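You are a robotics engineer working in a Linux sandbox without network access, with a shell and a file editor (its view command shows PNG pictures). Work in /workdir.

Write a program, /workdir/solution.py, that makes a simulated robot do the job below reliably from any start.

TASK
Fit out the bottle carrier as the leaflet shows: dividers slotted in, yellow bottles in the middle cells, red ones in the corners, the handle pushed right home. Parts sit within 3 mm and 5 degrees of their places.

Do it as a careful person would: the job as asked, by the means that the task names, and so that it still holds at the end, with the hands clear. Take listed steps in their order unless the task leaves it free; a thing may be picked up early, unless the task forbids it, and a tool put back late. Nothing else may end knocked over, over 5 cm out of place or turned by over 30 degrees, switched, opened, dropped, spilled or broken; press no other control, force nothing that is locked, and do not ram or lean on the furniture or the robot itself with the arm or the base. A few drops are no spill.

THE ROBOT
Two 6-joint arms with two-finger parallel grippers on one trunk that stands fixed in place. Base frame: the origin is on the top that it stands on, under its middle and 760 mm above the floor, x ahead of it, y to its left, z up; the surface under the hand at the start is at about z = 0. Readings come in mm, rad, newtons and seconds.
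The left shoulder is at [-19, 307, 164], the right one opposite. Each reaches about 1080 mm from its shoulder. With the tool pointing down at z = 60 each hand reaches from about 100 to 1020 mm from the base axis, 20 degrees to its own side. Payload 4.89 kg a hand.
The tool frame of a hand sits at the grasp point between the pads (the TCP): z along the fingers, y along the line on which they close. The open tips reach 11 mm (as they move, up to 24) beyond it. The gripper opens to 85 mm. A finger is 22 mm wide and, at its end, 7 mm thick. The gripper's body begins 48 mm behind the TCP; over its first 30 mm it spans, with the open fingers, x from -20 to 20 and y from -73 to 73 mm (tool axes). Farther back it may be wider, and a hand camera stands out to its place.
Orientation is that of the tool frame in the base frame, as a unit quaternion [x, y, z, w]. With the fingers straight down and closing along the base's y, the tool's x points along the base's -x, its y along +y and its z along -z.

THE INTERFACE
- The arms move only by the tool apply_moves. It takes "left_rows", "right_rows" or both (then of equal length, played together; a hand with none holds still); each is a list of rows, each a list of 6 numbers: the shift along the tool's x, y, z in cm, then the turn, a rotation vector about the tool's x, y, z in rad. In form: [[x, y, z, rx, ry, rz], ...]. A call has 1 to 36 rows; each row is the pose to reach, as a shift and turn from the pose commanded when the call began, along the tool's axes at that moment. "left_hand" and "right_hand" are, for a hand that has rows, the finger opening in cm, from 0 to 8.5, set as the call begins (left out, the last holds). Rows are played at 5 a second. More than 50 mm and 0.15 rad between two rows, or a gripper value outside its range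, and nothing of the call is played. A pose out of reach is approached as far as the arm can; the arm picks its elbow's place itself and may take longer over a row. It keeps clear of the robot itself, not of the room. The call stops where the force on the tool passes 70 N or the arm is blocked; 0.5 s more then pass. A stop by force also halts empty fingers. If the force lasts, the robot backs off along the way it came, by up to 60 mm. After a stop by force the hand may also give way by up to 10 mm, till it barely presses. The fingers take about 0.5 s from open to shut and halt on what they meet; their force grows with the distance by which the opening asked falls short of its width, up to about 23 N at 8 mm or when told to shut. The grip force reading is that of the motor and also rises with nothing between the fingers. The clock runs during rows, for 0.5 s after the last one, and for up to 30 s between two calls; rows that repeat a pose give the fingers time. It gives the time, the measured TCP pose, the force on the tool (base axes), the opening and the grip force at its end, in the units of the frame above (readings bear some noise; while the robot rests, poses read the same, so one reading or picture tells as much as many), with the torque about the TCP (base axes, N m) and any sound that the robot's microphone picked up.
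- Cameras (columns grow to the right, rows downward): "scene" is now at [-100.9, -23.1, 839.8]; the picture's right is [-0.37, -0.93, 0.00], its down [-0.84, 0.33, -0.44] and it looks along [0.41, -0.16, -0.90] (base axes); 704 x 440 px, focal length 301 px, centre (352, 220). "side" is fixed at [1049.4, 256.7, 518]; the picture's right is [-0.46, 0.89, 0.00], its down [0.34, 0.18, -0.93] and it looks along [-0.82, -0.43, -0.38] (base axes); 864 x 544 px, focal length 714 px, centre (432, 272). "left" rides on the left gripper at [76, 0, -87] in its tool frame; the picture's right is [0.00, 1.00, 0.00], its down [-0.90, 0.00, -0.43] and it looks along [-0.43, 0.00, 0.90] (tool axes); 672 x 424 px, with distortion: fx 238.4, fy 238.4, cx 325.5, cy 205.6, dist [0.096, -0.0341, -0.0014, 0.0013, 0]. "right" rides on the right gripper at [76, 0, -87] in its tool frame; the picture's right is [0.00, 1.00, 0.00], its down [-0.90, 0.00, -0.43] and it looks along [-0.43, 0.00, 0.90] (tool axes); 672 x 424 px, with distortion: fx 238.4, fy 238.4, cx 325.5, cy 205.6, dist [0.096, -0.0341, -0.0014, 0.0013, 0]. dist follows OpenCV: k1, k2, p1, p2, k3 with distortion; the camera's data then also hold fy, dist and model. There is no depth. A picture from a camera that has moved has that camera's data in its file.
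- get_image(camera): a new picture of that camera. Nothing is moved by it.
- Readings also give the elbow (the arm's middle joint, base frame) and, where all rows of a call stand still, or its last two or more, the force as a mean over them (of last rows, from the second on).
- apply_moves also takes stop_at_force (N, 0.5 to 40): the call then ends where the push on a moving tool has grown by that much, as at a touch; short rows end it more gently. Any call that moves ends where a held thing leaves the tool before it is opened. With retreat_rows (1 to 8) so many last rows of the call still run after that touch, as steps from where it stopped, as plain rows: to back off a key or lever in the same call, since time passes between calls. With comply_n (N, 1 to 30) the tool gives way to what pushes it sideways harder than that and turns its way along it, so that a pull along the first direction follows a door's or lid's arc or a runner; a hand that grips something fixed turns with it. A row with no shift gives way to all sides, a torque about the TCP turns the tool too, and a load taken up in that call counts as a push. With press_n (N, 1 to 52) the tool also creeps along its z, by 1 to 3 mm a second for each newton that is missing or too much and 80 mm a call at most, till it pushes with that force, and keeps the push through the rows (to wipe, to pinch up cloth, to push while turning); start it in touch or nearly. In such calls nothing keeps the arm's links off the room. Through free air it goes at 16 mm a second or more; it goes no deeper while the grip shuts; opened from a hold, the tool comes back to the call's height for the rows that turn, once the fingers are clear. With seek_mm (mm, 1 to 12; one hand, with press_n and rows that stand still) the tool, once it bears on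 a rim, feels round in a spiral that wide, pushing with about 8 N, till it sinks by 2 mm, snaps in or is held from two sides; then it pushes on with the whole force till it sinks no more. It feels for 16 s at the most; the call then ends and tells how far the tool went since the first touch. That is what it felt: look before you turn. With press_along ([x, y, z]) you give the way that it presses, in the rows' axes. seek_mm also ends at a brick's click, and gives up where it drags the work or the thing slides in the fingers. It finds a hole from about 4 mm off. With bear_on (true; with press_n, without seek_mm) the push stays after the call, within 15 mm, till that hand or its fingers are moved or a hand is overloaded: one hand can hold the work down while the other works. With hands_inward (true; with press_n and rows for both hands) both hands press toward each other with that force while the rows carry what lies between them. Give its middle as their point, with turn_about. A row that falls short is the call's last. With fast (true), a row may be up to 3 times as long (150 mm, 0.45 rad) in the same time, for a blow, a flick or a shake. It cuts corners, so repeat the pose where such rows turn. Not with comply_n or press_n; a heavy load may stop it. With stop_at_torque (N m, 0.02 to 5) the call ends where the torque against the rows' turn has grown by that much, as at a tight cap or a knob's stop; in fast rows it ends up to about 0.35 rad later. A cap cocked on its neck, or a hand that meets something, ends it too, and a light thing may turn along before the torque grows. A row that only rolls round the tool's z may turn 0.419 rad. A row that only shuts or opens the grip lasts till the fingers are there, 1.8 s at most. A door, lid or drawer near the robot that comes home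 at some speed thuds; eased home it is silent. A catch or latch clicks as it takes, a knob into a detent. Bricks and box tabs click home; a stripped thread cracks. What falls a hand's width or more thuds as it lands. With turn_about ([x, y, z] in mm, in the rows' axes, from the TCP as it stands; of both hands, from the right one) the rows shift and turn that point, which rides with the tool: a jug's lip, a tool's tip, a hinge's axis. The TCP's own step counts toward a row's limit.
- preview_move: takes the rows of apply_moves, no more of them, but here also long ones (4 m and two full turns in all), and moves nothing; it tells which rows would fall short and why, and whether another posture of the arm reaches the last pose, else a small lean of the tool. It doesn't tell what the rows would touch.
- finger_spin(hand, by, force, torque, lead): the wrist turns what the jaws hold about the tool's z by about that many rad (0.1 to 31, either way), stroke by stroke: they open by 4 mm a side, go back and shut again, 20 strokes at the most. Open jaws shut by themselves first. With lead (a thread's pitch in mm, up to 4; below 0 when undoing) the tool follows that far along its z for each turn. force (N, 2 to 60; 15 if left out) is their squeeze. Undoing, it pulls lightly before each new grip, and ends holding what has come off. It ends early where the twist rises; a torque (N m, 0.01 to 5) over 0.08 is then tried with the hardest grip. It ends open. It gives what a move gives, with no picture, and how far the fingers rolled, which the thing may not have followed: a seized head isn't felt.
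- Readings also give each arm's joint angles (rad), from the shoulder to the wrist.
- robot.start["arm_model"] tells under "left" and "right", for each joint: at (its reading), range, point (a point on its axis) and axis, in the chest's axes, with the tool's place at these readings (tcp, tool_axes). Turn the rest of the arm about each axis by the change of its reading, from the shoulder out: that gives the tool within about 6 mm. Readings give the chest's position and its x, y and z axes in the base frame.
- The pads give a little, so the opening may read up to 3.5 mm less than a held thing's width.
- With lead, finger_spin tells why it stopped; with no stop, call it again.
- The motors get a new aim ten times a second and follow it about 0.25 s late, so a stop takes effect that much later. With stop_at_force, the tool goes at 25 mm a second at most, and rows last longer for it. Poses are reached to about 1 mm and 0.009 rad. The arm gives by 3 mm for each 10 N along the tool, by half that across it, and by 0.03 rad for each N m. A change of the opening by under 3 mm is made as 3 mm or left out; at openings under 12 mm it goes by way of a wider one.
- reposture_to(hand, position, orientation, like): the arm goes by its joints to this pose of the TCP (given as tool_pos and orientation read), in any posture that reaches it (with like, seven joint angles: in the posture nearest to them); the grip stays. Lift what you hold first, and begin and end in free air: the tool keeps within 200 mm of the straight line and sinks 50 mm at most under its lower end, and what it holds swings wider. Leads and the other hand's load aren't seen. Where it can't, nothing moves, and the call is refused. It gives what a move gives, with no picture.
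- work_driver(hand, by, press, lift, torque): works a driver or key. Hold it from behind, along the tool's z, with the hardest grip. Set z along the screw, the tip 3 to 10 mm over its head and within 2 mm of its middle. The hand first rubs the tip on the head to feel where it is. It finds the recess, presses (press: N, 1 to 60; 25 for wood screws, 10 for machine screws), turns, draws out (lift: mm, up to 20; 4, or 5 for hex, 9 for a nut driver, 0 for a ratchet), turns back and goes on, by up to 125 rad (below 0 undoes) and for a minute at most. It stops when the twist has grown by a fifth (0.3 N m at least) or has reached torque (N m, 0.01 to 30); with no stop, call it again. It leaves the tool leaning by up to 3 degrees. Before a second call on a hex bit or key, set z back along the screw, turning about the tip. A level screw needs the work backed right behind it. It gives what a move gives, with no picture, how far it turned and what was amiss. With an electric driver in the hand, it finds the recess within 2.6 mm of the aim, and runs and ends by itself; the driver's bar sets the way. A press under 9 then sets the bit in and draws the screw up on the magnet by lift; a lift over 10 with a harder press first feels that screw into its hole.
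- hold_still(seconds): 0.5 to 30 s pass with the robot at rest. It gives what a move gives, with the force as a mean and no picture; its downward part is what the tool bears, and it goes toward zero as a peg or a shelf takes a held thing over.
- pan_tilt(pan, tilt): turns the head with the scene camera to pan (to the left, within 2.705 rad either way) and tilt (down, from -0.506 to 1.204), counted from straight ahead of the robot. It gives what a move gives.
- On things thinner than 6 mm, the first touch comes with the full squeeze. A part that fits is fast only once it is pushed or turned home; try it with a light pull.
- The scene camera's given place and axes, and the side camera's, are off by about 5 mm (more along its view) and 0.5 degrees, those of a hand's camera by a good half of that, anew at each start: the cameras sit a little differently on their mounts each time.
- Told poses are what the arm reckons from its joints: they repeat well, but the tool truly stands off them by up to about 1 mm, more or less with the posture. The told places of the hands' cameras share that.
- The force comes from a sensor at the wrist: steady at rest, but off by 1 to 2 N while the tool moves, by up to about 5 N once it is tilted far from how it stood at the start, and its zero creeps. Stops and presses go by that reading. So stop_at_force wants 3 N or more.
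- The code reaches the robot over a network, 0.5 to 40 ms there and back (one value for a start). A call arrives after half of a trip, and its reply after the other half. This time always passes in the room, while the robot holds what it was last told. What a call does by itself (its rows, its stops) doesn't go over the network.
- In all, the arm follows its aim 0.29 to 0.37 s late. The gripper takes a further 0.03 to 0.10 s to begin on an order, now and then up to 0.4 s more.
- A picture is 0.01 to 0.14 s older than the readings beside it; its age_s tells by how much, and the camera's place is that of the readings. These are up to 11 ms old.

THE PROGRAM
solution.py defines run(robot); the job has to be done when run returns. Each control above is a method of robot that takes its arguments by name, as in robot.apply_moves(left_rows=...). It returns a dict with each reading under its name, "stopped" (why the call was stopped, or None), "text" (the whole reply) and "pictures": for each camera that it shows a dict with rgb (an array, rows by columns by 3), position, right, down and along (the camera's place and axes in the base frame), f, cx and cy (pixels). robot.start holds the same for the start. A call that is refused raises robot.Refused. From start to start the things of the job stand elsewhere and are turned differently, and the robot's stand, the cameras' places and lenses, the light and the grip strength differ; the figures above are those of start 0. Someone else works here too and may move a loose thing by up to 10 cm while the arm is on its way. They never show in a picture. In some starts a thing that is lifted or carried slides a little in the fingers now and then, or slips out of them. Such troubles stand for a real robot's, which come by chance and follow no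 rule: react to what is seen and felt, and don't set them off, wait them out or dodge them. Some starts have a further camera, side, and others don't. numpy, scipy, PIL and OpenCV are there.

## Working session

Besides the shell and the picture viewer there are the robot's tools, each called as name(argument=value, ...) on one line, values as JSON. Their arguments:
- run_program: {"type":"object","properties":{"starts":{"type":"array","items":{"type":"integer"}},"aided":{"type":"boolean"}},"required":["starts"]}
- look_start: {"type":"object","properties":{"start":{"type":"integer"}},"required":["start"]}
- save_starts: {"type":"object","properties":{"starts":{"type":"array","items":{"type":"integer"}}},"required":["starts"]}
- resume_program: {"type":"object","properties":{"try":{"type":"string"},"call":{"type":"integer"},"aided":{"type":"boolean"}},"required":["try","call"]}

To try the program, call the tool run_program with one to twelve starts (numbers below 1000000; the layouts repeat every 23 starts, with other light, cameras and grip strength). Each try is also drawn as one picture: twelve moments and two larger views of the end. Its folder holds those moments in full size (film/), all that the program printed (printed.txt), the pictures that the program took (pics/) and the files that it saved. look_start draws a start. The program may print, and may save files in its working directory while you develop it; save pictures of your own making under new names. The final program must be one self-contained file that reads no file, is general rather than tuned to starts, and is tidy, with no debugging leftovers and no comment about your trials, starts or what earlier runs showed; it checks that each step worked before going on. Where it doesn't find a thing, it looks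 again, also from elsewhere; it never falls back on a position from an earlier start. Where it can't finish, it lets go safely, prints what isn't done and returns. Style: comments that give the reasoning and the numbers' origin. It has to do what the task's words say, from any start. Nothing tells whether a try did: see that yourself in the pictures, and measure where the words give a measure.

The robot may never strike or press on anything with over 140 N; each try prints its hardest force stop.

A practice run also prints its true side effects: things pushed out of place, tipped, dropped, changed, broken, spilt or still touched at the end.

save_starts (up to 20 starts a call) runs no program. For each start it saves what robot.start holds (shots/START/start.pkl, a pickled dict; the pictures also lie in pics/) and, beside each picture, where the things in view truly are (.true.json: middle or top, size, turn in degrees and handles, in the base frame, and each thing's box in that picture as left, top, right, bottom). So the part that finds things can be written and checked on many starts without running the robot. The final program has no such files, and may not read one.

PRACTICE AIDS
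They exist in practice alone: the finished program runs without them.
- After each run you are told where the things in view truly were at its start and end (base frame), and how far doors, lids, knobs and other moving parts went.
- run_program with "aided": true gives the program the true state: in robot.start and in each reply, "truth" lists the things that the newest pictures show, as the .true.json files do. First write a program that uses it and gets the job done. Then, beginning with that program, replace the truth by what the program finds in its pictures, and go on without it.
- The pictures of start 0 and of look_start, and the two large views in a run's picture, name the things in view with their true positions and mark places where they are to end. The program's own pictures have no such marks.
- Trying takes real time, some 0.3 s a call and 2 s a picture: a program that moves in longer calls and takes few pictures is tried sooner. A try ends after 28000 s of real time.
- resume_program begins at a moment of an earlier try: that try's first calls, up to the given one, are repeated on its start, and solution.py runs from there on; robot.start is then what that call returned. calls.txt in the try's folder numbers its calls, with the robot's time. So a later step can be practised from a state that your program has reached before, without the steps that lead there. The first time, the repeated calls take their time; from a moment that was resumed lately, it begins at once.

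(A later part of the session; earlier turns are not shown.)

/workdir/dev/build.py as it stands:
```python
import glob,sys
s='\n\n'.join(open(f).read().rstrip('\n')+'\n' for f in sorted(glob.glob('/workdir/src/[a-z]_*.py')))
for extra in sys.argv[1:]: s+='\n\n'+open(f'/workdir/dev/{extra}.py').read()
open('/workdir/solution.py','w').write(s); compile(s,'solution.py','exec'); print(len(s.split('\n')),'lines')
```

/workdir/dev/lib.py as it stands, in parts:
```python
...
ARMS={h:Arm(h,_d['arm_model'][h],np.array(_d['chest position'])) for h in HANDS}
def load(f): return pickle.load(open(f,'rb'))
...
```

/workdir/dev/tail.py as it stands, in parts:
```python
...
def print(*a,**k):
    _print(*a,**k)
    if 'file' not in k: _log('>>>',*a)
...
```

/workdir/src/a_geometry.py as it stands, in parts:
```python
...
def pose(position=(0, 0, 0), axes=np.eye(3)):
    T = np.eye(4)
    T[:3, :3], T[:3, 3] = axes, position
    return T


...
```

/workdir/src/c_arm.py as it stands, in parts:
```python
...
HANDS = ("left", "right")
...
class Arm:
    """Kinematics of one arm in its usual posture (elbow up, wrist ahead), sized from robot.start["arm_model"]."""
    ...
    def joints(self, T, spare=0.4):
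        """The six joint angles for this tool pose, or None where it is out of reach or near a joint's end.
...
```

```bash
cd /workdir/dev; python build.py tail; df -h /workdir | tail -1; du -sh ../runs
```

```text
1916 lines
/dev/vda        252G  7.5G   74G  10% /
5.7G	../runs
```

run_program(starts=[75,84,90,83,88,76,73,69], aided=true)

```text
start 75: the program ran to its end; ended at 817 s after 325 calls; force stops 0; side effects: none; picture: runs/031_start75/film.png
truly, at the start (base frame, mm): long divider middle [376.0, 159.0, 52.0], turned -92.0 degrees; short divider middle [253.0, 173.0, 60.0], turned -2.0 degrees; short divider middle [250.0, 83.0, 60.0], turned -2.0 degrees; carrier handle middle [149.0, 164.0, 31.0], turned 178.0 degrees; small red bottle middle [318.0, -409.0, 97.0], turned -107.0 degrees; small yellow bottle middle [304.0, -496.0, 97.0], turned -94.0 degrees; small red bottle middle [436.0, -365.0, 28.0], turned -162.0 degrees; small red bottle middle [223.0, -498.0, 97.0], turned -107.0 degrees; small yellow bottle middle [224.0, -321.0, 97.0], turned -90.0 degrees; small red bottle middle [224.0, -409.0, 97.0], turned -73.0 degrees; bottle carrier middle [225.0, -117.0, 110.0], turned -90.0 degrees; bottle board middle [270.0, -409.0, 7.0], turned -90.0 degrees; divider board middle [271.0, 162.0, 19.0], turned -92.0 degrees; glass middle [606.0, 121.0, 45.0], turned 166.0 degrees
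truly, at the end (base frame, mm): long divider middle [225.0, -116.0, 46.0], turned -90.0 degrees; short divider middle [225.0, -83.0, 54.0], turned 0.0 degrees; short divider middle [225.0, -149.0, 54.0], turned 0.0 degrees; carrier handle middle [149.0, 164.0, 31.0], turned 178.0 degrees; small red bottle middle [193.0, -183.0, 91.0], turned -62.0 degrees; small yellow bottle middle [192.0, -117.0, 91.0], turned -19.0 degrees; small red bottle middle [438.0, -365.0, 28.0], turned -163.0 degrees; small red bottle middle [192.0, -50.0, 91.0], turned -122.0 degrees; small yellow bottle middle [258.0, -116.0, 91.0], turned -45.0 degrees; small red bottle middle [258.0, -181.0, 91.0], turned -13.0 degrees; divider board middle [271.0, 162.0, 19.0], turned -92.0 degrees; water carafe middle [610.0, 228.0, 105.0], turned 180.0 degrees; glass middle [606.0, 121.0, 45.0], turned 166.0 degrees; orange middle [520.0, 413.0, 38.0], turned -177.0 degrees; fruit bowl middle [555.0, 403.0, 36.0], turned -180.0 degrees; bottle carrier middle [225.0, -116.0, 110.0], turned -90.0 degrees
The red bottle: there is no room to stand it up. Looking again.
The red bottle: the fingers met something on their way down. Looking again.
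The red bottle: the fingers met something on their way down. Looking again.
The red bottle: things have been moved. Looking again.
The red bottle: things have been moved. Looking again.
The red bottle: things have been moved. Looking again.
The red bottle: things have been moved. Looking again.
The red bottle: things have been moved. Looking again.
Stopped: the red bottle could not be put in.
Not done: red bottle, handle.

start 84: the program ran to its end; ended at 3 s after 3 calls; force stops 0; side effects: none; picture: runs/031_start84/film.png
truly, at the start (base frame, mm): long divider middle [393.0, 201.0, 52.0], turned -90.0 degrees; short divider middle [270.0, 211.0, 60.0], turned 0.0 degrees; short divider middle [270.0, 121.0, 60.0], turned 0.0 degrees; carrier handle middle [166.0, 199.0, 31.0], turned -180.0 degrees; small red bottle middle [317.0, -337.0, 97.0], turned -107.0 degrees; small yellow bottle middle [317.0, -424.0, 97.0], turned -90.0 degrees; small red bottle middle [364.0, -137.0, 28.0], turned 139.0 degrees; small red bottle middle [234.0, -454.0, 97.0], turned -159.0 degrees; small yellow bottle middle [223.0, -249.0, 97.0], turned -90.0 degrees; small red bottle middle [223.0, -337.0, 97.0], turned -73.0 degrees; bottle carrier leaflet middle [548.0, -391.0, 133.0], turned -90.0 degrees; glass middle [609.0, 157.0, 45.0], turned -172.0 degrees; water carafe middle [610.0, 278.0, 105.0], turned 180.0 degrees; bottle board middle [270.0, -337.0, 7.0], turned -90.0 degrees; bottle carrier middle [224.0, -66.0, 110.0], turned -90.0 degrees; divider board middle [288.0, 201.0, 19.0], turned -90.0 degrees
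truly, at the end (base frame, mm): long divider middle [393.0, 201.0, 52.0], turned -90.0 degrees; short divider middle [270.0, 211.0, 60.0], turned 0.0 degrees; short divider middle [270.0, 121.0, 60.0], turned 0.0 degrees; carrier handle middle [166.0, 199.0, 31.0], turned -180.0 degrees; small red bottle middle [317.0, -337.0, 97.0], turned -107.0 degrees; small yellow bottle middle [317.0, -424.0, 97.0], turned -90.0 degrees; small red bottle middle [364.0, -137.0, 28.0], turned 139.0 degrees; small red bottle middle [234.0, -454.0, 97.0], turned -159.0 degrees; small yellow bottle middle [223.0, -249.0, 97.0], turned -90.0 degrees; small red bottle middle [223.0, -337.0, 97.0], turned -73.0 degrees; bottle carrier leaflet middle [548.0, -391.0, 133.0], turned -90.0 degrees; glass middle [609.0, 157.0, 45.0], turned -172.0 degrees; water carafe middle [610.0, 278.0, 105.0], turned 180.0 degrees; bottle board middle [270.0, -337.0, 7.0], turned -90.0 degrees
Stopped: it found no way there; nothing moved.
Not done: long divider, short divider, short divider, yellow bottle, yellow bottle, red bottle, red bottle, red bottle, red bottle, handle.

start 90: the program ran to its end; ended at 651 s after 252 calls; force stops 0; side effects: none; picture: runs/031_start90/film.png
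truly, at the start (base frame, mm): long divider middle [372.0, 178.0, 52.0], turned -80.0 degrees; short divider middle [249.0, 167.0, 60.0], turned 10.0 degrees; short divider middle [264.0, 78.0, 60.0], turned 10.0 degrees; carrier handle middle [149.0, 138.0, 31.0], turned -170.0 degrees; small red bottle middle [306.0, -403.0, 97.0], turned -110.0 degrees; small yellow bottle middle [320.0, -496.0, 97.0], turned 143.0 degrees; small red bottle middle [328.0, -295.0, 97.0], turned -175.0 degrees; small red bottle middle [208.0, -487.0, 97.0], turned -110.0 degrees; small yellow bottle middle [217.0, -311.0, 97.0], turned -93.0 degrees; small red bottle middle [213.0, -399.0, 97.0], turned -76.0 degrees; glass middle [585.0, 80.0, 45.0], turned 159.0 degrees; bottle board middle [260.0, -401.0, 7.0], turned -93.0 degrees; bottle carrier leaflet middle [547.0, -463.0, 133.0], turned -88.0 degrees; water carafe middle [610.0, 228.0, 105.0], turned 180.0 degrees; bottle carrier middle [225.0, -117.0, 110.0], turned -90.0 degrees
truly, at the end (base frame, mm): long divider middle [225.0, -117.0, 46.0], turned -90.0 degrees; short divider middle [225.0, -150.0, 54.0], turned 0.0 degrees; short divider middle [225.0, -84.0, 54.0], turned 0.0 degrees; carrier handle middle [225.0, -120.0, 200.0], turned 180.0 degrees; small red bottle middle [259.0, -183.0, 91.0], turned -65.0 degrees; small yellow bottle middle [192.0, -118.0, 91.0], turned -158.0 degrees; small red bottle middle [191.0, -183.0, 91.0], turned -160.0 degrees; small red bottle middle [258.0, -52.0, 91.0], turned -140.0 degrees; small yellow bottle middle [257.0, -117.0, 91.0], turned -46.0 degrees; small red bottle middle [191.0, -52.0, 91.0], turned 165.0 degrees
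The carrier is fitted out.

start 83: the program ran to its end; ended at 675 s after 257 calls; force stops 0; side effects: none; picture: runs/031_start83/film.png
truly, at the start (base frame, mm): long divider middle [388.0, 242.0, 52.0], turned -92.0 degrees; short divider middle [266.0, 255.0, 60.0], turned -2.0 degrees; short divider middle [263.0, 165.0, 60.0], turned -2.0 degrees; carrier handle middle [162.0, 247.0, 31.0], turned 178.0 degrees; small red bottle middle [317.0, -287.0, 97.0], turned -107.0 degrees; small yellow bottle middle [290.0, -371.0, 97.0], turned -5.0 degrees; small red bottle middle [317.0, -199.0, 97.0], turned -73.0 degrees; small red bottle middle [216.0, -407.0, 97.0], turned -93.0 degrees; small yellow bottle middle [223.0, -199.0, 97.0], turned -90.0 degrees; small red bottle middle [223.0, -287.0, 97.0], turned -73.0 degrees; bottle carrier leaflet middle [549.0, -365.0, 133.0], turned -92.0 degrees; glass middle [558.0, 167.0, 45.0], turned 151.0 degrees; water carafe middle [610.0, 328.0, 105.0], turned 180.0 degrees; bottle board middle [270.0, -287.0, 7.0], turned -90.0 degrees
truly, at the end (base frame, mm): long divider middle [226.0, -16.0, 46.0], turned -90.0 degrees; short divider middle [226.0, 17.0, 54.0], turned 0.0 degrees; short divider middle [226.0, -49.0, 54.0], turned 0.0 degrees; carrier handle middle [226.0, -20.0, 199.0], turned 180.0 degrees; small red bottle middle [192.0, -80.0, 91.0], turned -77.0 degrees; small yellow bottle middle [192.0, -17.0, 91.0], turned 54.0 degrees; small red bottle middle [259.0, -81.0, 91.0], turned -59.0 degrees; small red bottle middle [259.0, 50.0, 91.0], turned -168.0 degrees; small yellow bottle middle [258.0, -18.0, 91.0], turned -76.0 degrees; small red bottle middle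 [193.0, 50.0, 91.0], turned -29.0 degrees
The carrier is fitted out.

start 88: the program ran to its end; ended at 688 s after 274 calls; force stops 0; side effects: none; picture: runs/031_start88/film.png
truly, at the start (base frame, mm): long divider middle [394.0, 241.0, 52.0], turned -92.0 degrees; short divider middle [272.0, 256.0, 60.0], turned -2.0 degrees; short divider middle [268.0, 166.0, 60.0], turned -2.0 degrees; carrier handle middle [168.0, 249.0, 31.0], turned 178.0 degrees; small red bottle middle [317.0, -287.0, 97.0], turned -107.0 degrees; small yellow bottle middle [317.0, -375.0, 97.0], turned -90.0 degrees; small red bottle middle [317.0, -199.0, 97.0], turned -73.0 degrees; small red bottle middle [215.0, -400.0, 97.0], turned 84.0 degrees; small yellow bottle middle [223.0, -199.0, 97.0], turned -90.0 degrees; small red bottle middle [223.0, -287.0, 97.0], turned -73.0 degrees; bottle carrier leaflet middle [551.0, -388.0, 133.0], turned -87.0 degrees; glass middle [581.0, 209.0, 45.0], turned 161.0 degrees; water carafe middle [610.0, 328.0, 105.0], turned 180.0 degrees; bottle board middle [270.0, -287.0, 7.0], turned -90.0 degrees
truly, at the end (base frame, mm): long divider middle [225.0, -16.0, 46.0], turned -90.0 degrees; short divider middle [225.0, 16.0, 54.0], turned 0.0 degrees; short divider middle [225.0, -49.0, 54.0], turned 0.0 degrees; carrier handle middle [225.0, -19.0, 199.0], turned -180.0 degrees; small red bottle middle [259.0, -81.0, 91.0], turned -78.0 degrees; small yellow bottle middle [192.0, -16.0, 91.0], turned -33.0 degrees; small red bottle middle [190.0, -82.0, 91.0], turned -59.0 degrees; small red bottle middle [258.0, 49.0, 91.0], turned 9.0 degrees; small yellow bottle middle [259.0, -16.0, 91.0],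 turned -76.0 degrees; small red bottle middle [192.0, 49.0, 91.0], turned -28.0 degrees
The short divider: it slipped from the fingers. Looking again.
The carrier is fitted out.

start 76: the program ran to its end; ended at 676 s after 252 calls; force stops 0; side effects: none; picture: runs/031_start76/film.png
truly, at the start (base frame, mm): long divider middle [391.0, 151.0, 52.0], turned -90.0 degrees; short divider middle [268.0, 162.0, 60.0], turned 0.0 degrees; short divider middle [267.0, 72.0, 60.0], turned 0.0 degrees; carrier handle middle [164.0, 151.0, 31.0], turned 180.0 degrees; small red bottle middle [319.0, -408.0, 97.0], turned -107.0 degrees; small yellow bottle middle [319.0, -496.0, 97.0], turned -90.0 degrees; small red bottle middle [309.0, -291.0, 97.0], turned 170.0 degrees; small red bottle middle [225.0, -497.0, 97.0], turned -107.0 degrees; small yellow bottle middle [224.0, -321.0, 97.0], turned -90.0 degrees; small red bottle middle [225.0, -409.0, 97.0], turned -73.0 degrees; bottle carrier middle [225.0, -117.0, 110.0], turned -90.0 degrees; bottle board middle [272.0, -408.0, 7.0], turned -90.0 degrees; bottle carrier leaflet middle [551.0, -459.0, 133.0], turned -91.0 degrees; glass middle [600.0, 77.0, 45.0], turned 179.0 degrees; divider board middle [286.0, 152.0, 19.0], turned -90.0 degrees; water carafe middle [610.0, 228.0, 105.0], turned 180.0 degrees
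truly, at the end (base frame, mm): long divider middle [225.0, -117.0, 46.0], turned -90.0 degrees; short divider middle [225.0, -84.0, 54.0], turned 0.0 degrees; short divider middle [225.0, -150.0, 54.0], turned 0.0 degrees; carrier handle middle [225.0, -120.0, 199.0], turned 180.0 degrees; small red bottle middle [192.0, -182.0, 91.0], turned -62.0 degrees; small yellow bottle middle [192.0, -116.0, 91.0], turned -15.0 degrees; small red bottle middle [258.0, -182.0, 91.0], turned -160.0 degrees; small red bottle middle [192.0, -52.0, 91.0], turned 178.0 degrees; small yellow bottle middle [257.0, -117.0, 91.0], turned -44.0 degrees; small red bottle middle [258.0, -52.0, 91.0], turned -114.0 degrees
The carrier is fitted out.

start 73: the program ran to its end; ended at 667 s after 251 calls; force stops 0; side effects: none; picture: runs/031_start73/film.png
truly, at the start (base frame, mm): long divider middle [390.0, 150.0, 52.0], turned -90.0 degrees; short divider middle [267.0, 159.0, 60.0], turned 0.0 degrees; short divider middle [268.0, 69.0, 60.0], turned 0.0 degrees; carrier handle middle [164.0, 148.0, 31.0], turned -180.0 degrees; small red bottle middle [315.0, -401.0, 97.0], turned -109.0 degrees; small yellow bottle middle [311.0, -489.0, 97.0], turned -92.0 degrees; small red bottle middle [304.0, -310.0, 97.0], turned -106.0 degrees; small red bottle middle [218.0, -485.0, 97.0], turned -109.0 degrees; small yellow bottle middle [195.0, -316.0, 97.0], turned -175.0 degrees; small red bottle middle [221.0, -398.0, 97.0], turned -75.0 degrees; bottle carrier middle [225.0, -117.0, 110.0], turned -90.0 degrees; bottle board middle [268.0, -400.0, 7.0], turned -92.0 degrees; bottle carrier leaflet middle [542.0, -466.0, 133.0], turned -90.0 degrees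; glass middle [580.0, 115.0, 45.0], turned 168.0 degrees; water carafe middle [610.0, 228.0, 105.0], turned 180.0 degrees
truly, at the end (base frame, mm): long divider middle [225.0, -116.0, 46.0], turned -90.0 degrees; short divider middle [225.0, -83.0, 54.0], turned 0.0 degrees; short divider middle [225.0, -149.0, 54.0], turned 0.0 degrees; carrier handle middle [225.0, -119.0, 200.0], turned 180.0 degrees; small red bottle middle [193.0, -183.0, 91.0], turned -65.0 degrees; small yellow bottle middle [194.0, -118.0, 91.0], turned -32.0 degrees; small red bottle middle [260.0, -180.0, 91.0], turned -76.0 degrees; small red bottle middle [257.0, -52.0, 91.0], turned -110.0 degrees; small yellow bottle middle [257.0, -117.0, 91.0], turned -144.0 degrees; small red bottle middle [192.0, -52.0, 91.0], turned -165.0 degrees
The carrier is fitted out.

start 69: the program ran to its end; ended at 658 s after 257 calls; force stops 0; side effects: none; picture: runs/031_start69/film.png
truly, at the start (base frame, mm): long divider middle [392.0, 163.0, 52.0], turned -90.0 degrees; short divider middle [269.0, 174.0, 60.0], turned 0.0 degrees; short divider middle [269.0, 84.0, 60.0], turned 0.0 degrees; carrier handle middle [166.0, 163.0, 31.0], turned 180.0 degrees; small red bottle middle [317.0, -387.0, 97.0], turned -107.0 degrees; small yellow bottle middle [317.0, -475.0, 97.0], turned -90.0 degrees; small red bottle middle [317.0, -297.0, 97.0], turned -74.0 degrees; small red bottle middle [209.0, -504.0, 97.0], turned -30.0 degrees; small yellow bottle middle [223.0, -299.0, 97.0], turned -90.0 degrees; small red bottle middle [223.0, -387.0, 97.0], turned -73.0 degrees; bottle board middle [270.0, -387.0, 7.0], turned -90.0 degrees; glass middle [614.0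, 113.0, 45.0], turned -180.0 degrees; bottle carrier leaflet middle [546.0, -437.0, 133.0], turned -89.0 degrees; water carafe middle [610.0, 228.0, 105.0], turned -180.0 degrees; bottle carrier middle [225.0, -117.0, 110.0], turned -90.0 degrees
truly, at the end (base frame, mm): long divider middle [225.0, -115.0, 46.0], turned -90.0 degrees; short divider middle [225.0, -82.0, 54.0], turned 0.0 degrees; short divider middle [225.0, -148.0, 54.0], turned 0.0 degrees; carrier handle middle [225.0, -118.0, 199.0], turned -180.0 degrees; small red bottle middle [193.0, -181.0, 91.0], turned -62.0 degrees; small yellow bottle middle [190.0, -115.0, 91.0], turned -30.0 degrees; small red bottle middle [259.0, -179.0, 91.0], turned -43.0 degrees; small red bottle middle [259.0, -50.0, 91.0], turned -45.0 degrees; small yellow bottle middle [257.0, -114.0, 91.0], turned -60.0 degrees; small red bottle middle [192.0, -51.0, 91.0], turned -162.0 degrees
The carrier is fitted out.
```

```bash
cd /workdir/dev; cat ../runs/031_start84/log.txt | cut -c1-250; cat ../runs/031_start84/calls.txt | cut -c1-600; ls ../runs/031_start84; grep -n "CHOSE\|>>>\|=== STEP\|KNOWN bottle red" ../runs/031_start75/log.txt | cut -c1-200 | tail -60
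```

```text
  l t1.5 n4 f p[472.1, 47.8, 420.0] F[0.0, 0.5, -0.6] M[-0.09, 0.01, 0.0] w85.3 look_down<survey 
  r t3.0 n4 f p[423.6, -368.5, 419.7] F[0.3, 0.3, -0.6] M[-0.04, 0.04, 0.0] w85.3 look_down<survey 
>>> Stopped: it found no way there; nothing moved.
>>> Not done: long divider, short divider, short divider, yellow bottle, yellow bottle, red bottle, red bottle, red bottle, red bottle, handle.
1 1.5 s apply_moves
2 3.0 s apply_moves
calls.txt
film
film.png
log.txt
pics
printed.txt
solution.py
215:CHOSE bottle [304.0, -497.0, 96.0] 10.5 ('right', [0.0, 0.0, 163.0], 'lean', 20.0) cpu 27
277:=== STEP ('bottle', 'yellow') [0.0, 33.0, 8.0]
278:CHOSE bottle [223.0, -321.0, 96.0] 12.0 ('right', [0.0, 0.0, 163.0], 'lean', 0.0) cpu 30
329:=== STEP ('bottle', 'red') [66.0, -33.0, 8.0]
330:CHOSE bottle [317.0, -410.0, 96.0] 11.7 ('right', [0.0, 0.0, 163.0], 'lean', 0.0) cpu 32
389:=== STEP ('bottle', 'red') [66.0, 33.0, 8.0]
390:CHOSE bottle [223.0, -410.0, 96.0] 10.7 ('right', [0.0, 0.0, 163.0], 'lean', 20.0) cpu 36
439:=== STEP ('bottle', 'red') [-66.0, -33.0, 8.0]
440:CHOSE bottle [223.0, -498.0, 96.0] 10.6 ('right', [0.0, 0.0, 163.0], 'lean', 10.0) cpu 38
485:=== STEP ('bottle', 'red') [-66.0, 33.0, 8.0]
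486:CHOSE bottle [440.0, -367.0, 20.0] -inf None cpu 39
487:>>> The red bottle: there is no room to stand it up. Looking again.
512:   KNOWN bottle red [193.0, -183.5, 90.8] seated
513:   KNOWN bottle red [259.0, -183.1, 90.8] seated
514:   KNOWN bottle red [192.3, -51.5, 90.8] seated
516:   KNOWN bottle red [435.4, -366.5, 28.4] 
517:CHOSE bottle [435.0, -367.0, 28.0] 0.5 ('right', [-6.0, -3.0, 49.0], 'lean', 37.0) cpu 48
530:>>> The red bottle: the fingers met something on their way down. Looking again.
557:   KNOWN bottle red [193.0, -183.5, 90.8] seated
558:   KNOWN bottle red [259.0, -183.1, 90.8] seated
559:   KNOWN bottle red [192.3, -51.5, 90.8] seated
561:   KNOWN bottle red [436.4, -365.8, 28.0] 
562:CHOSE bottle [436.0, -366.0, 28.0] -0.4 ('right', [-6.0, -3.0, 64.0], 'lean', 37.0) cpu 56
575:>>> The red bottle: the fingers met something on their way down. Looking again.
602:   KNOWN bottle red [193.0, -183.5, 90.8] seated
603:   KNOWN bottle red [259.0, -183.1, 90.8] seated
604:   KNOWN bottle red [192.3, -51.5, 90.8] seated
606:   KNOWN bottle red [437.0, -365.7, 28.1] 
607:CHOSE bottle [437.0, -366.0, 28.0] -0.4 ('right', [-6.0, -3.0, 49.0], 'lean', 37.0) cpu 64
614:>>> The red bottle: things have been moved. Looking again.
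639:   KNOWN bottle red [193.0, -183.5, 90.8] seated
640:   KNOWN bottle red [259.0, -183.1, 90.8] seated
641:   KNOWN bottle red [192.3, -51.5, 90.8] seated
643:   KNOWN bottle red [437.1, -365.6, 28.1] 
644:CHOSE bottle [437.0, -366.0, 28.0] -0.4 ('right', [-6.0, -3.0, 49.0], 'lean', 37.0) cpu 72
651:>>> The red bottle: things have been moved. Looking again.
676:   KNOWN bottle red [193.0, -183.5, 90.8] seated
677:   KNOWN bottle red [259.0, -183.1, 90.8] seated
678:   KNOWN bottle red [192.3, -51.5, 90.8] seated
680:   KNOWN bottle red [437.3, -365.6, 28.0] 
681:CHOSE bottle [437.0, -366.0, 28.0] -0.4 ('right', [-6.0, -3.0, 49.0], 'lean', 37.0) cpu 81
688:>>> The red bottle: things have been moved. Looking again.
713:   KNOWN bottle red [193.0, -183.5, 90.8] seated
714:   KNOWN bottle red [259.0, -183.1, 90.8] seated
715:   KNOWN bottle red [192.3, -51.5, 90.8] seated
717:   KNOWN bottle red [437.1, -365.8, 28.4] 
718:CHOSE bottle [437.0, -366.0, 28.0] -0.4 ('right', [-6.0, -3.0, 49.0], 'lean', 37.0) cpu 88
725:>>> The red bottle: things have been moved. Looking again.
750:   KNOWN bottle red [193.0, -183.5, 90.8] seated
751:   KNOWN bottle red [259.0, -183.1, 90.8] seated
752:   KNOWN bottle red [192.3, -51.5, 90.8] seated
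754:   KNOWN bottle red [437.0, -365.6, 28.1] 
755:CHOSE bottle [437.0, -366.0, 28.0] -0.4 ('right', [-6.0, -3.0, 49.0], 'lean', 37.0) cpu 96
762:>>> The red bottle: things have been moved. Looking again.
787:   KNOWN bottle red [193.0, -183.5, 90.8] seated
788:   KNOWN bottle red [259.0, -183.1, 90.8] seated
789:   KNOWN bottle red [192.3, -51.5, 90.8] seated
791:   KNOWN bottle red [437.1, -365.8, 28.3] 
792:>>> Stopped: the red bottle could not be put in.
793:>>> Not done: red bottle, handle.
```

save_starts(starts=[84,75])

```text
shots/84: start.pkl, pics/000_scene.true.json, pics/000_right.true.json, pics/000_left.true.json, pics/000_side.true.json
shots/75: start.pkl, pics/000_scene.true.json, pics/000_right.true.json, pics/000_left.true.json, pics/000_side.true.json
```

```bash
cd /workdir/dev; sed -n '486,531p;562,576p;607,615p' ../runs/031_start75/log.txt | grep -v "KNOWN\|discover" | cut -c1-230; cat > t_x.py <<'E'
from lib import *
for n in sorted(int(x) for x in os.listdir('/workdir/shots')):
    d=load(f'/workdir/shots/{n}/start.pkl'); out=[]
    for h in HANDS:
        q=np.delete(d[h+'_joint angles'],2); T=pose(d[h+'_tool_pos'],Rotation.from_quat(d[h+'_orientation']).as_matrix())
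        a=Arm(h,d['arm_model'][h],np.array(d['chest position'])); u=a.joints(T)
        if u is None or np.abs(u-q).max()>.2: out.append((h,q.round(2),None if u is None else u.round(2),T[:3,3].round()))
    print(n,n%23,np.round(d['left_tool_pos']),np.round(d['right_tool_pos']),*out)
print(ARMS['right'].range)
E
python t_x.py
```

```text
CHOSE bottle [440.0, -367.0, 20.0] -inf None cpu 39
>>> The red bottle: there is no room to stand it up. Looking again.
  r t498.9 n7 f p[191.8, -49.8, 419.7] F[-0.7, 0.7, -0.6] M[-0.09, -0.1, -0.02] w46.0 look_down<survey<_step 
  r t503.5 n20 f p[399.3, -285.3, 731.0] F[3.1, 0.0, 0.3] M[-0.06, 0.32, -0.04] w46.0 travel<park<look_down 
PIC 063_look_down scene look_down<survey<_step cpu 39
      fit carrier s0.77 n506 [0.7, -10.8, -0.6, -0.0] sd[0.21, 0.26, 0.46, 0.15]  fit
  r t508.3 n15 f p[380.3, -297.7, 340.9] F[-2.2, -1.2, -0.9] M[0.19, -0.22, 0.01] w46.0 travel<survey<_step 
PIC 064_survey right survey<_step cpu 40
  r t510.2 n6 f p[359.9, -417.4, 340.6] F[-2.0, -1.0, -1.0] M[0.15, -0.19, 0.03] w46.0 travel<survey<_step 
PIC 065_survey right survey<_step cpu 40
  r t513.8 n15 f p[399.9, -286.4, 730.8] F[3.2, -0.7, 0.4] M[-0.01, 0.32, 0.03] w46.0 travel<park<travel 
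  l t517.5 n15 f p[378.7, 62.8, 339.9] F[0.6, 0.5, -0.5] M[-0.02, 0.1, 0.03] w0.0 travel<survey<_step 
PIC 066_survey left survey<_step cpu 40
  l t519.3 n6 f p[360.0, 183.4, 339.7] F[0.9, 0.2, -0.2] M[0.0, 0.07, 0.01] w0.0 travel<survey<_step 
PIC 067_survey left survey<_step cpu 40
      fit carrier s0.77 n506 [0.7, -10.8, -0.6, -0.0] sd[0.21, 0.26, 0.46, 0.15] ERR[-10.2, -2.1, -0.4] tilt 0/0.0 dyaw 0.3 fit
CHOSE bottle [435.0, -367.0, 28.0] 0.5 ('right', [-6.0, -3.0, 49.0], 'lean', 37.0) cpu 48
  l t530.8 n15 f p[400.6, 285.3, 729.3] F[1.0, 0.5, -2.2] M[0.02, -0.19, -0.08] w0.0 travel<park<travel 
  r t534.9 n17 f p[422.4, -336.3, 268.2] F[-1.0, 3.3, 0.7] M[-0.42, -0.08, -0.16] w68.0 travel<reach<take 
PIC 068_review right review<reach<take cpu 48
      fit bottle s0.65 n108 [0.1, 0.5, -0.3, -0.2] sd[0.47, 0.24, 0.26, 0.24] ERR[-0.2, -1.1, 0.2] tilt 90/90.0 fit
      fit bottle s0.65 n108 [0.2, 0.8, -0.5, -0.1] sd[0.48, 0.27, 0.3, 0.26] ERR[-0.0, -0.8, 0.2] tilt 90/90.0 fit
      fit bottle s0.86 n107 [7.6, 2.2, 1.9, 0.3, -0.2] sd[1.42, 0.31, 0.34, 0.24, 0.85] ERR[2.1, -2.7, -7.3] tilt 90/89.8 fit
  r t543.9 n11 f8.0 p[425.1, -336.6, 82.3] F[-1.0, 2.8, 0.6] M[-0.34, -0.07, -0.14] w68.0 reach<take<turn_over 
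PIC 069_review right review<reach<take cpu 48
      fit bottle s0.55 n82 [-0.2, -0.1, -0.3, 0.7] sd[0.4, 0.25, 0.19, 0.3] ERR[1.9, -2.4, -7.1] tilt 90/89.8 fit
      fit bottle s0.62 n85 [-0.3, 1.9, -0.6, -0.7] sd[0.39, 0.24, 0.22, 0.28] ERR[3.8, -1.6, -7.0] tilt 90/89.8 fit
      fit bottle s0.73 n84 [-3.7, -0.3, 0.2, 0.5, -0.5] sd[0.35, 0.21, 0.16, 0.35, 0.98] ERR[1.9, -2.9, -3.6] tilt 90/89.3 fit
  r t546.4 n8 f8.0 p[425.0, -337.3, 64.3] F[-0.4, 3.0, 0.1] M[-0.33, -0.03, -0.11] w68.0 reach<take<turn_over stopped in row 6 (right hand): TOUCH
>>> The red bottle: the fingers met something on their way down. Looking again.
  r t548.0 n4 f p[425.0, -337.4, 64.2] F[-0.4, 3.2, 0.1] M[-0.36, -0.03, -0.12] w83.2 grip<let_go<_step 
CHOSE bottle [436.0, -366.0, 28.0] -0.4 ('right', [-6.0, -3.0, 64.0], 'lean', 37.0) cpu 56
  l t584.6 n15 f p[400.4, 285.5, 729.9] F[1.7, 0.9, -1.9] M[-0.03, -0.1, -0.12] w0.0 travel<park<travel 
  r t588.6 n17 f p[428.5, -348.6, 268.7] F[-0.5, 2.7, 0.5] M[-0.33, -0.04, -0.1] w68.0 travel<reach<take 
PIC 075_review right review<reach<take cpu 57
      fit bottle s0.57 n109 [0.1, 0.5, -0.2, -0.0] sd[0.47, 0.25, 0.27, 0.28] ERR[-0.2, -0.5, 0.8] tilt 90/90.0 fit
      fit bottle s0.62 n109 [0.2, 0.9, -0.3, 0.0] sd[0.48, 0.29, 0.33, 0.3] ERR[0.2, -0.3, 0.7] tilt 90/90.0 fit
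      fit bottle s0.83 n109 [8.2, 2.4, 2.2, 0.1, -0.0] sd[1.39, 0.32, 0.3, 0.27, 1.0] ERR[2.3, -2.2, -7.2] tilt 90/90.0 fit
  r t597.7 n11 f8.0 p[431.6, -350.3, 81.2] F[-1.0, 3.1, 0.7] M[-0.38, -0.08, -0.14] w68.0 reach<take<turn_over 
PIC 076_review right review<reach<take cpu 57
      fit bottle s0.48 n83 [-0.4, 0.1, -0.8, 0.4] sd[0.4, 0.3, 0.24, 0.31] ERR[2.2, -1.4, -6.8] tilt 90/90.0 fit
      fit bottle s0.60 n91 [-0.2, 2.0, -1.8, -1.0] sd[0.34, 0.22, 0.21, 0.25] ERR[3.6, 0.1, -7.0] tilt 90/90.0 fit
      fit bottle s0.75 n82 [-5.7, -0.2, -0.2, 0.5, -3.4] sd[0.61, 0.27, 0.19, 0.36, 1.02] ERR[2.1, -2.1, -1.5] tilt 90/86.6 fit
  r t600.1 n8 f8.0 p[430.8, -350.3, 66.9] F[-0.5, 3.1, 0.3] M[-0.38, -0.02, -0.13] w68.0 reach<take<turn_over stopped in row 5 (right hand): TOUCH
>>> The red bottle: the fingers met something on their way down. Looking again.
  r t601.7 n4 f p[430.7, -350.3, 66.9] F[-0.6, 3.1, 0.0] M[-0.36, -0.04, -0.14] w83.2 grip<let_go<_step 
CHOSE bottle [437.0, -366.0, 28.0] -0.4 ('right', [-6.0, -3.0, 49.0], 'lean', 37.0) cpu 64
  l t637.3 n15 f p[400.8, 285.7, 729.5] F[1.4, 0.9, -2.2] M[-0.04, -0.16, -0.14] w0.0 travel<park<travel 
  r t641.9 n20 f p[425.0, -334.3, 268.0] F[-0.9, 3.3, 0.6] M[-0.42, -0.06, -0.15] w68.0 travel<reach<take 
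PIC 082_review right review<reach<take cpu 65
      fit bottle s0.32 n68 [-0.0, 0.3, 0.0, -0.1] sd[0.49, 0.31, 0.49, 0.44] ERR[-0.7, -0.7, 0.1] tilt 90/90.0 fit
      fit bottle s0.60 n63 [0.1, 0.6, 4.7, -0.4] sd[0.49, 0.49, 0.45, 0.59] ERR[1.0, -5.1, -0.1] tilt 90/90.0 fit
      fit bottle s0.85 n69 [7.4, 2.3, -2.3, -0.6, -4.2] sd[2.53, 0.33, 1.35, 0.42, 3.01] ERR[0.6, 2.1, -7.3] tilt 90/85.8 fit
>>> The red bottle: things have been moved. Looking again.
  r t644.2 n7 f p[424.6, -334.6, 419.7] F[-0.8, 3.3, 0.4] M[-0.4, -0.06, -0.16] w68.0 look_down<survey<_step 
0 0 [473. -35. 394.] [ 299. -369.  386.]
1 1 [556.  72. 307.] [ 547. -397.  295.]
2 2 [385. -54. 296.] [ 300. -368.  312.]
3 3 [474. -16. 287.] [ 383. -411.  394.]
4 4 [560. -33. 328.] [ 251. -296.  396.]
5 5 [468. -83. 365.] [ 264. -285.  294.]
6 6 [386. -43. 325.] [ 221. -320.  351.]
7 7 [387. -40. 333.] [ 238. -633.  486.] ('right', array([ 2.77, -1.15,  1.26,  0.12,  1.57,  2.78]), array([-1.37, -0.49,  1.56,  1.07,  1.57, -1.37]), array([ 238., -633.,  486.]))
8 8 [466.  87. 354.] [ 557. -297.  302.]
9 9 [534. 173. 374.] [ 542. -302.  320.]
10 10 [560.  17. 328.] [ 422. -436.  327.]
11 11 [545. 134. 325.] [ 608. -399.  288.]
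12 12 [552.  99. 307.] [ 547. -329.  312.]
13 13 [475.  10. 385.] [ 227. -314.  358.]
14 14 [554.  85. 387.] [ 482. -367.  321.]
15 15 [560.  43. 336.] [ 371. -296.  266.]
16 16 [468.  77. 392.] [ 395. -398.  369.]
17 17 [473. -32. 287.] [ 220. -320.  395.]
18 18 [546. 129. 355.] [ 605. -348.  378.]
19 19 [546. 128. 333.] [ 516. -326.  370.]
20 20 [468. -82. 376.] [ 268. -281.  306.]
21 21 [385. -48. 322.] [ 321. -350.  354.]
22 22 [385. -46. 346.] [ 376. -416.  367.]
23 0 [388. -23. 363.] [ 305. -364.  336.]
24 1 [553.  98. 328.] [ 564. -494.  301.]
25 2 [388. -27. 364.] [ 402. -391.  300.]
26 3 [561.  21. 330.] [ 389. -404.  300.]
27 4 [468. -78. 381.] [ 329. -343.  349.]
28 5 [560. -29. 322.] [ 224. -318.  310.]
29 6 [387. -26. 384.] [ 291. -375.  376.]
30 7 [561. -17. 313.] [ 368. -424.  323.]
31 8 [459. 120. 376.] [ 468. -309.  376.]
32 9 [528. 188. 360.] [ 543. -347.  366.]
33 10 [559. -43. 310.] [ 301. -367.  387.]
34 11 [545. 133. 318.] [ 588. -444.  381.]
35 12 [530. 184. 348.] [ 492. -269.  374.]
36 13 [386. -40. 366.] [ 384. -408.  379.]
37 14 [465.  96. 381.] [ 564. -329.  356.]
38 15 [471.  59. 396.] [ 379. -286.  393.]
39 16 [474.  16. 394.] [ 336. -336.  266.]
75 6 [385. -49. 372.] [ 105. -643.  266.] ('right', array([ 2.4 , -1.62,  1.99,  0.37,  1.57,  2.4 ]), array([-2.  , -0.8 ,  2.25,  1.45,  1.57, -2.  ]), array([ 105., -643.,  266.]))
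84 15 [472.  48. 389.] [ 424. -368.  396.] ('right', array([-0.23,  0.13,  1.31,  4.58, -1.57,  2.91]), array([-0.23, -0.34,  1.72,  1.38,  1.57, -0.23]), array([ 424., -368.,  396.]))
[[-2.97  2.97]
 [-1.66  1.95]
 [ 0.03  2.86]
 [-1.15  4.76]
 [-2.97  2.97]
 [-3.05  3.05]]
```

View /workdir/runs/031_start84/film.png

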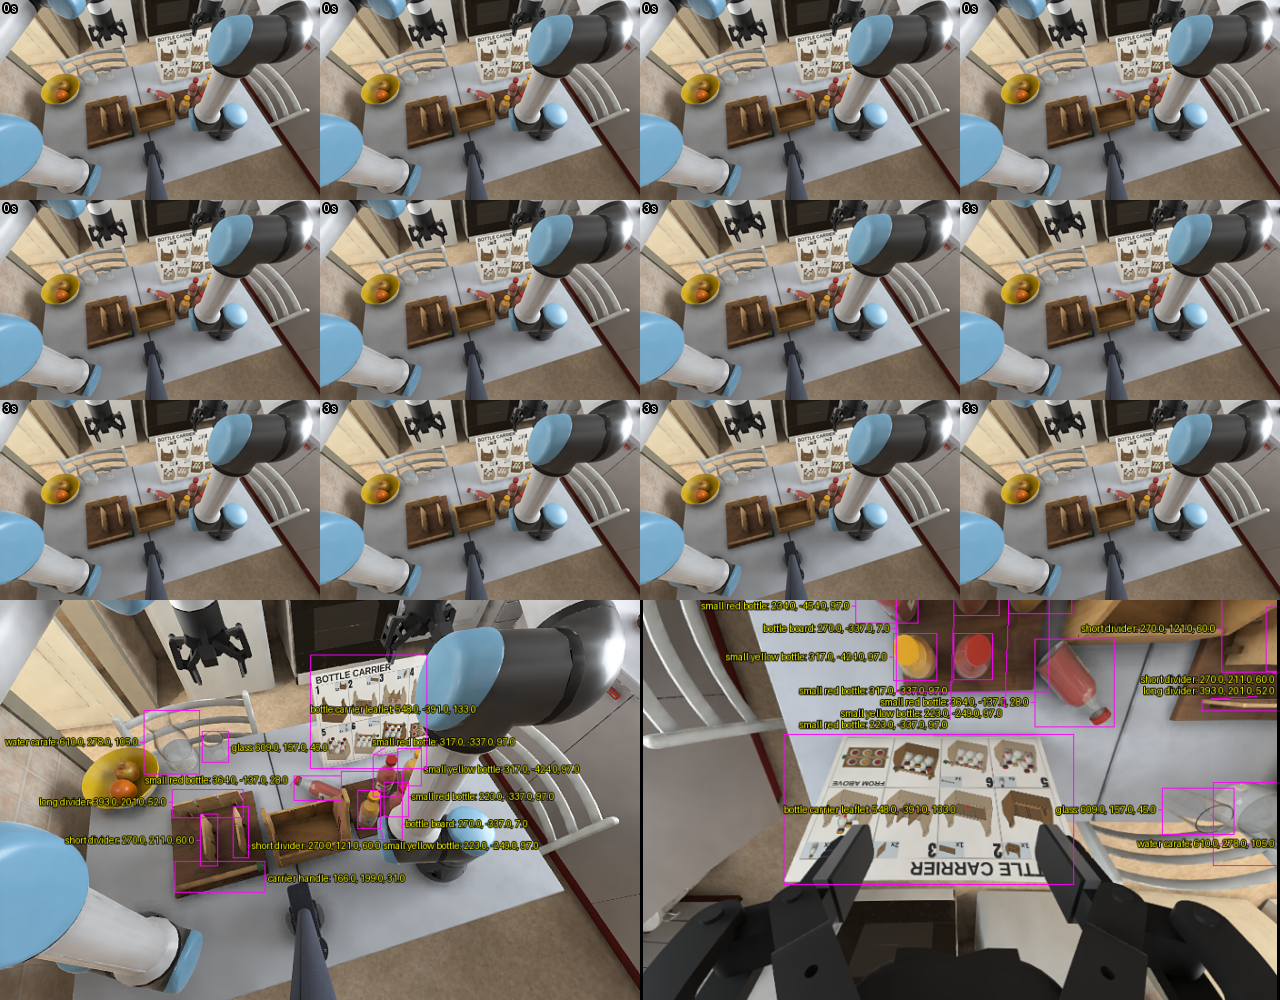

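save_starts(starts=[100,101,102,103,104,105,106,107,108,109,110,111,112,113,114,115,116,117,118,119])

```text
shots/100: start.pkl, pics/000_scene.true.json, pics/000_right.true.json, pics/000_left.true.json, pics/000_side.true.json
shots/101: start.pkl, pics/000_scene.true.json, pics/000_right.true.json, pics/000_left.true.json, pics/000_side.true.json
shots/102: start.pkl, pics/000_scene.true.json, pics/000_right.true.json, pics/000_left.true.json, pics/000_side.true.json
shots/103: start.pkl, pics/000_scene.true.json, pics/000_right.true.json, pics/000_left.true.json, pics/000_side.true.json
shots/104: start.pkl, pics/000_scene.true.json, pics/000_right.true.json, pics/000_left.true.json, pics/000_side.true.json
shots/105: start.pkl, pics/000_scene.true.json, pics/000_right.true.json, pics/000_left.true.json, pics/000_side.true.json
shots/106: start.pkl, pics/000_scene.true.json, pics/000_right.true.json, pics/000_left.true.json, pics/000_side.true.json
shots/107: start.pkl, pics/000_scene.true.json, pics/000_right.true.json, pics/000_left.true.json, pics/000_side.true.json
shots/108: start.pkl, pics/000_scene.true.json, pics/000_right.true.json, pics/000_left.true.json, pics/000_side.true.json
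shots/109: start.pkl, pics/000_scene.true.json, pics/000_right.true.json, pics/000_left.true.json, pics/000_side.true.json
shots/110: start.pkl, pics/000_scene.true.json, pics/000_right.true.json, pics/000_left.true.json, pics/000_side.true.json
shots/111: start.pkl, pics/000_scene.true.json, pics/000_right.true.json, pics/000_left.true.json, pics/000_side.true.json
shots/112: start.pkl, pics/000_scene.true.json, pics/000_right.true.json, pics/000_left.true.json, pics/000_side.true.json
shots/113: start.pkl, pics/000_scene.true.json, pics/000_right.true.json, pics/000_left.true.json, pics/000_side.true.json
shots/114: start.pkl, pics/000_scene.true.json, pics/000_right.true.json, pics/000_left.true.json, pics/000_side.true.json
shots/115: start.pkl, pics/000_scene.true.json, pics/000_right.true.json, pics/000_left.true.json, pics/000_side.true.json
shots/116: start.pkl, pics/000_scene.true.json, pics/000_right.true.json, pics/000_left.true.json, pics/000_side.true.json
shots/117: start.pkl, pics/000_scene.true.json, pics/000_right.true.json, pics/000_left.true.json, pics/000_side.true.json
shots/118: start.pkl, pics/000_scene.true.json, pics/000_right.true.json, pics/000_left.true.json, pics/000_side.true.json
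shots/119: start.pkl, pics/000_scene.true.json, pics/000_right.true.json, pics/000_left.true.json, pics/000_side.true.json
```

save_starts(starts=[120,121,122,123,124,125,126,127,128,129,130,131,132,133,134,135,136,137,138,139])

```text
shots/120: start.pkl, pics/000_scene.true.json, pics/000_right.true.json, pics/000_left.true.json, pics/000_side.true.json
shots/121: start.pkl, pics/000_scene.true.json, pics/000_right.true.json, pics/000_left.true.json, pics/000_side.true.json
shots/122: start.pkl, pics/000_scene.true.json, pics/000_right.true.json, pics/000_left.true.json, pics/000_side.true.json
shots/123: start.pkl, pics/000_scene.true.json, pics/000_right.true.json, pics/000_left.true.json, pics/000_side.true.json
shots/124: start.pkl, pics/000_scene.true.json, pics/000_right.true.json, pics/000_left.true.json, pics/000_side.true.json
shots/125: start.pkl, pics/000_scene.true.json, pics/000_right.true.json, pics/000_left.true.json, pics/000_side.true.json
shots/126: start.pkl, pics/000_scene.true.json, pics/000_right.true.json, pics/000_left.true.json, pics/000_side.true.json
shots/127: start.pkl, pics/000_scene.true.json, pics/000_right.true.json, pics/000_left.true.json, pics/000_side.true.json
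shots/128: start.pkl, pics/000_scene.true.json, pics/000_right.true.json, pics/000_left.true.json, pics/000_side.true.json
shots/129: start.pkl, pics/000_scene.true.json, pics/000_right.true.json, pics/000_left.true.json, pics/000_side.true.json
shots/130: start.pkl, pics/000_scene.true.json, pics/000_right.true.json, pics/000_left.true.json, pics/000_side.true.json
shots/131: start.pkl, pics/000_scene.true.json, pics/000_right.true.json, pics/000_left.true.json, pics/000_side.true.json
shots/132: start.pkl, pics/000_scene.true.json, pics/000_right.true.json, pics/000_left.true.json, pics/000_side.true.json
shots/133: start.pkl, pics/000_scene.true.json, pics/000_right.true.json, pics/000_left.true.json, pics/000_side.true.json
shots/134: start.pkl, pics/000_scene.true.json, pics/000_right.true.json, pics/000_left.true.json, pics/000_side.true.json
shots/135: start.pkl, pics/000_scene.true.json, pics/000_right.true.json, pics/000_left.true.json, pics/000_side.true.json
shots/136: start.pkl, pics/000_scene.true.json, pics/000_right.true.json, pics/000_left.true.json, pics/000_side.true.json
shots/137: start.pkl, pics/000_scene.true.json, pics/000_right.true.json, pics/000_left.true.json, pics/000_side.true.json
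shots/138: start.pkl, pics/000_scene.true.json, pics/000_right.true.json, pics/000_left.true.json, pics/000_side.true.json
shots/139: start.pkl, pics/000_scene.true.json, pics/000_right.true.json, pics/000_left.true.json, pics/000_side.true.json
```

save_starts(starts=[140,141,142,143,144,145,146,147,148,149,150,151,152,153,154,155,156,157,158,159])

```text
shots/140: start.pkl, pics/000_scene.true.json, pics/000_right.true.json, pics/000_left.true.json, pics/000_side.true.json
shots/141: start.pkl, pics/000_scene.true.json, pics/000_right.true.json, pics/000_left.true.json, pics/000_side.true.json
shots/142: start.pkl, pics/000_scene.true.json, pics/000_right.true.json, pics/000_left.true.json, pics/000_side.true.json
shots/143: start.pkl, pics/000_scene.true.json, pics/000_right.true.json, pics/000_left.true.json, pics/000_side.true.json
shots/144: start.pkl, pics/000_scene.true.json, pics/000_right.true.json, pics/000_left.true.json, pics/000_side.true.json
shots/145: start.pkl, pics/000_scene.true.json, pics/000_right.true.json, pics/000_left.true.json, pics/000_side.true.json
shots/146: start.pkl, pics/000_scene.true.json, pics/000_right.true.json, pics/000_left.true.json, pics/000_side.true.json
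shots/147: start.pkl, pics/000_scene.true.json, pics/000_right.true.json, pics/000_left.true.json, pics/000_side.true.json
shots/148: start.pkl, pics/000_scene.true.json, pics/000_right.true.json, pics/000_left.true.json, pics/000_side.true.json
shots/149: start.pkl, pics/000_scene.true.json, pics/000_right.true.json, pics/000_left.true.json, pics/000_side.true.json
shots/150: start.pkl, pics/000_scene.true.json, pics/000_right.true.json, pics/000_left.true.json, pics/000_side.true.json
shots/151: start.pkl, pics/000_scene.true.json, pics/000_right.true.json, pics/000_left.true.json, pics/000_side.true.json
shots/152: start.pkl, pics/000_scene.true.json, pics/000_right.true.json, pics/000_left.true.json, pics/000_side.true.json
shots/153: start.pkl, pics/000_scene.true.json, pics/000_right.true.json, pics/000_left.true.json, pics/000_side.true.json
shots/154: start.pkl, pics/000_scene.true.json, pics/000_right.true.json, pics/000_left.true.json, pics/000_side.true.json
shots/155: start.pkl, pics/000_scene.true.json, pics/000_right.true.json, pics/000_left.true.json, pics/000_side.true.json
shots/156: start.pkl, pics/000_scene.true.json, pics/000_right.true.json, pics/000_left.true.json, pics/000_side.true.json
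shots/157: start.pkl, pics/000_scene.true.json, pics/000_right.true.json, pics/000_left.true.json, pics/000_side.true.json
shots/158: start.pkl, pics/000_scene.true.json, pics/000_right.true.json, pics/000_left.true.json, pics/000_side.true.json
shots/159: start.pkl, pics/000_scene.true.json, pics/000_right.true.json, pics/000_left.true.json, pics/000_side.true.json
```

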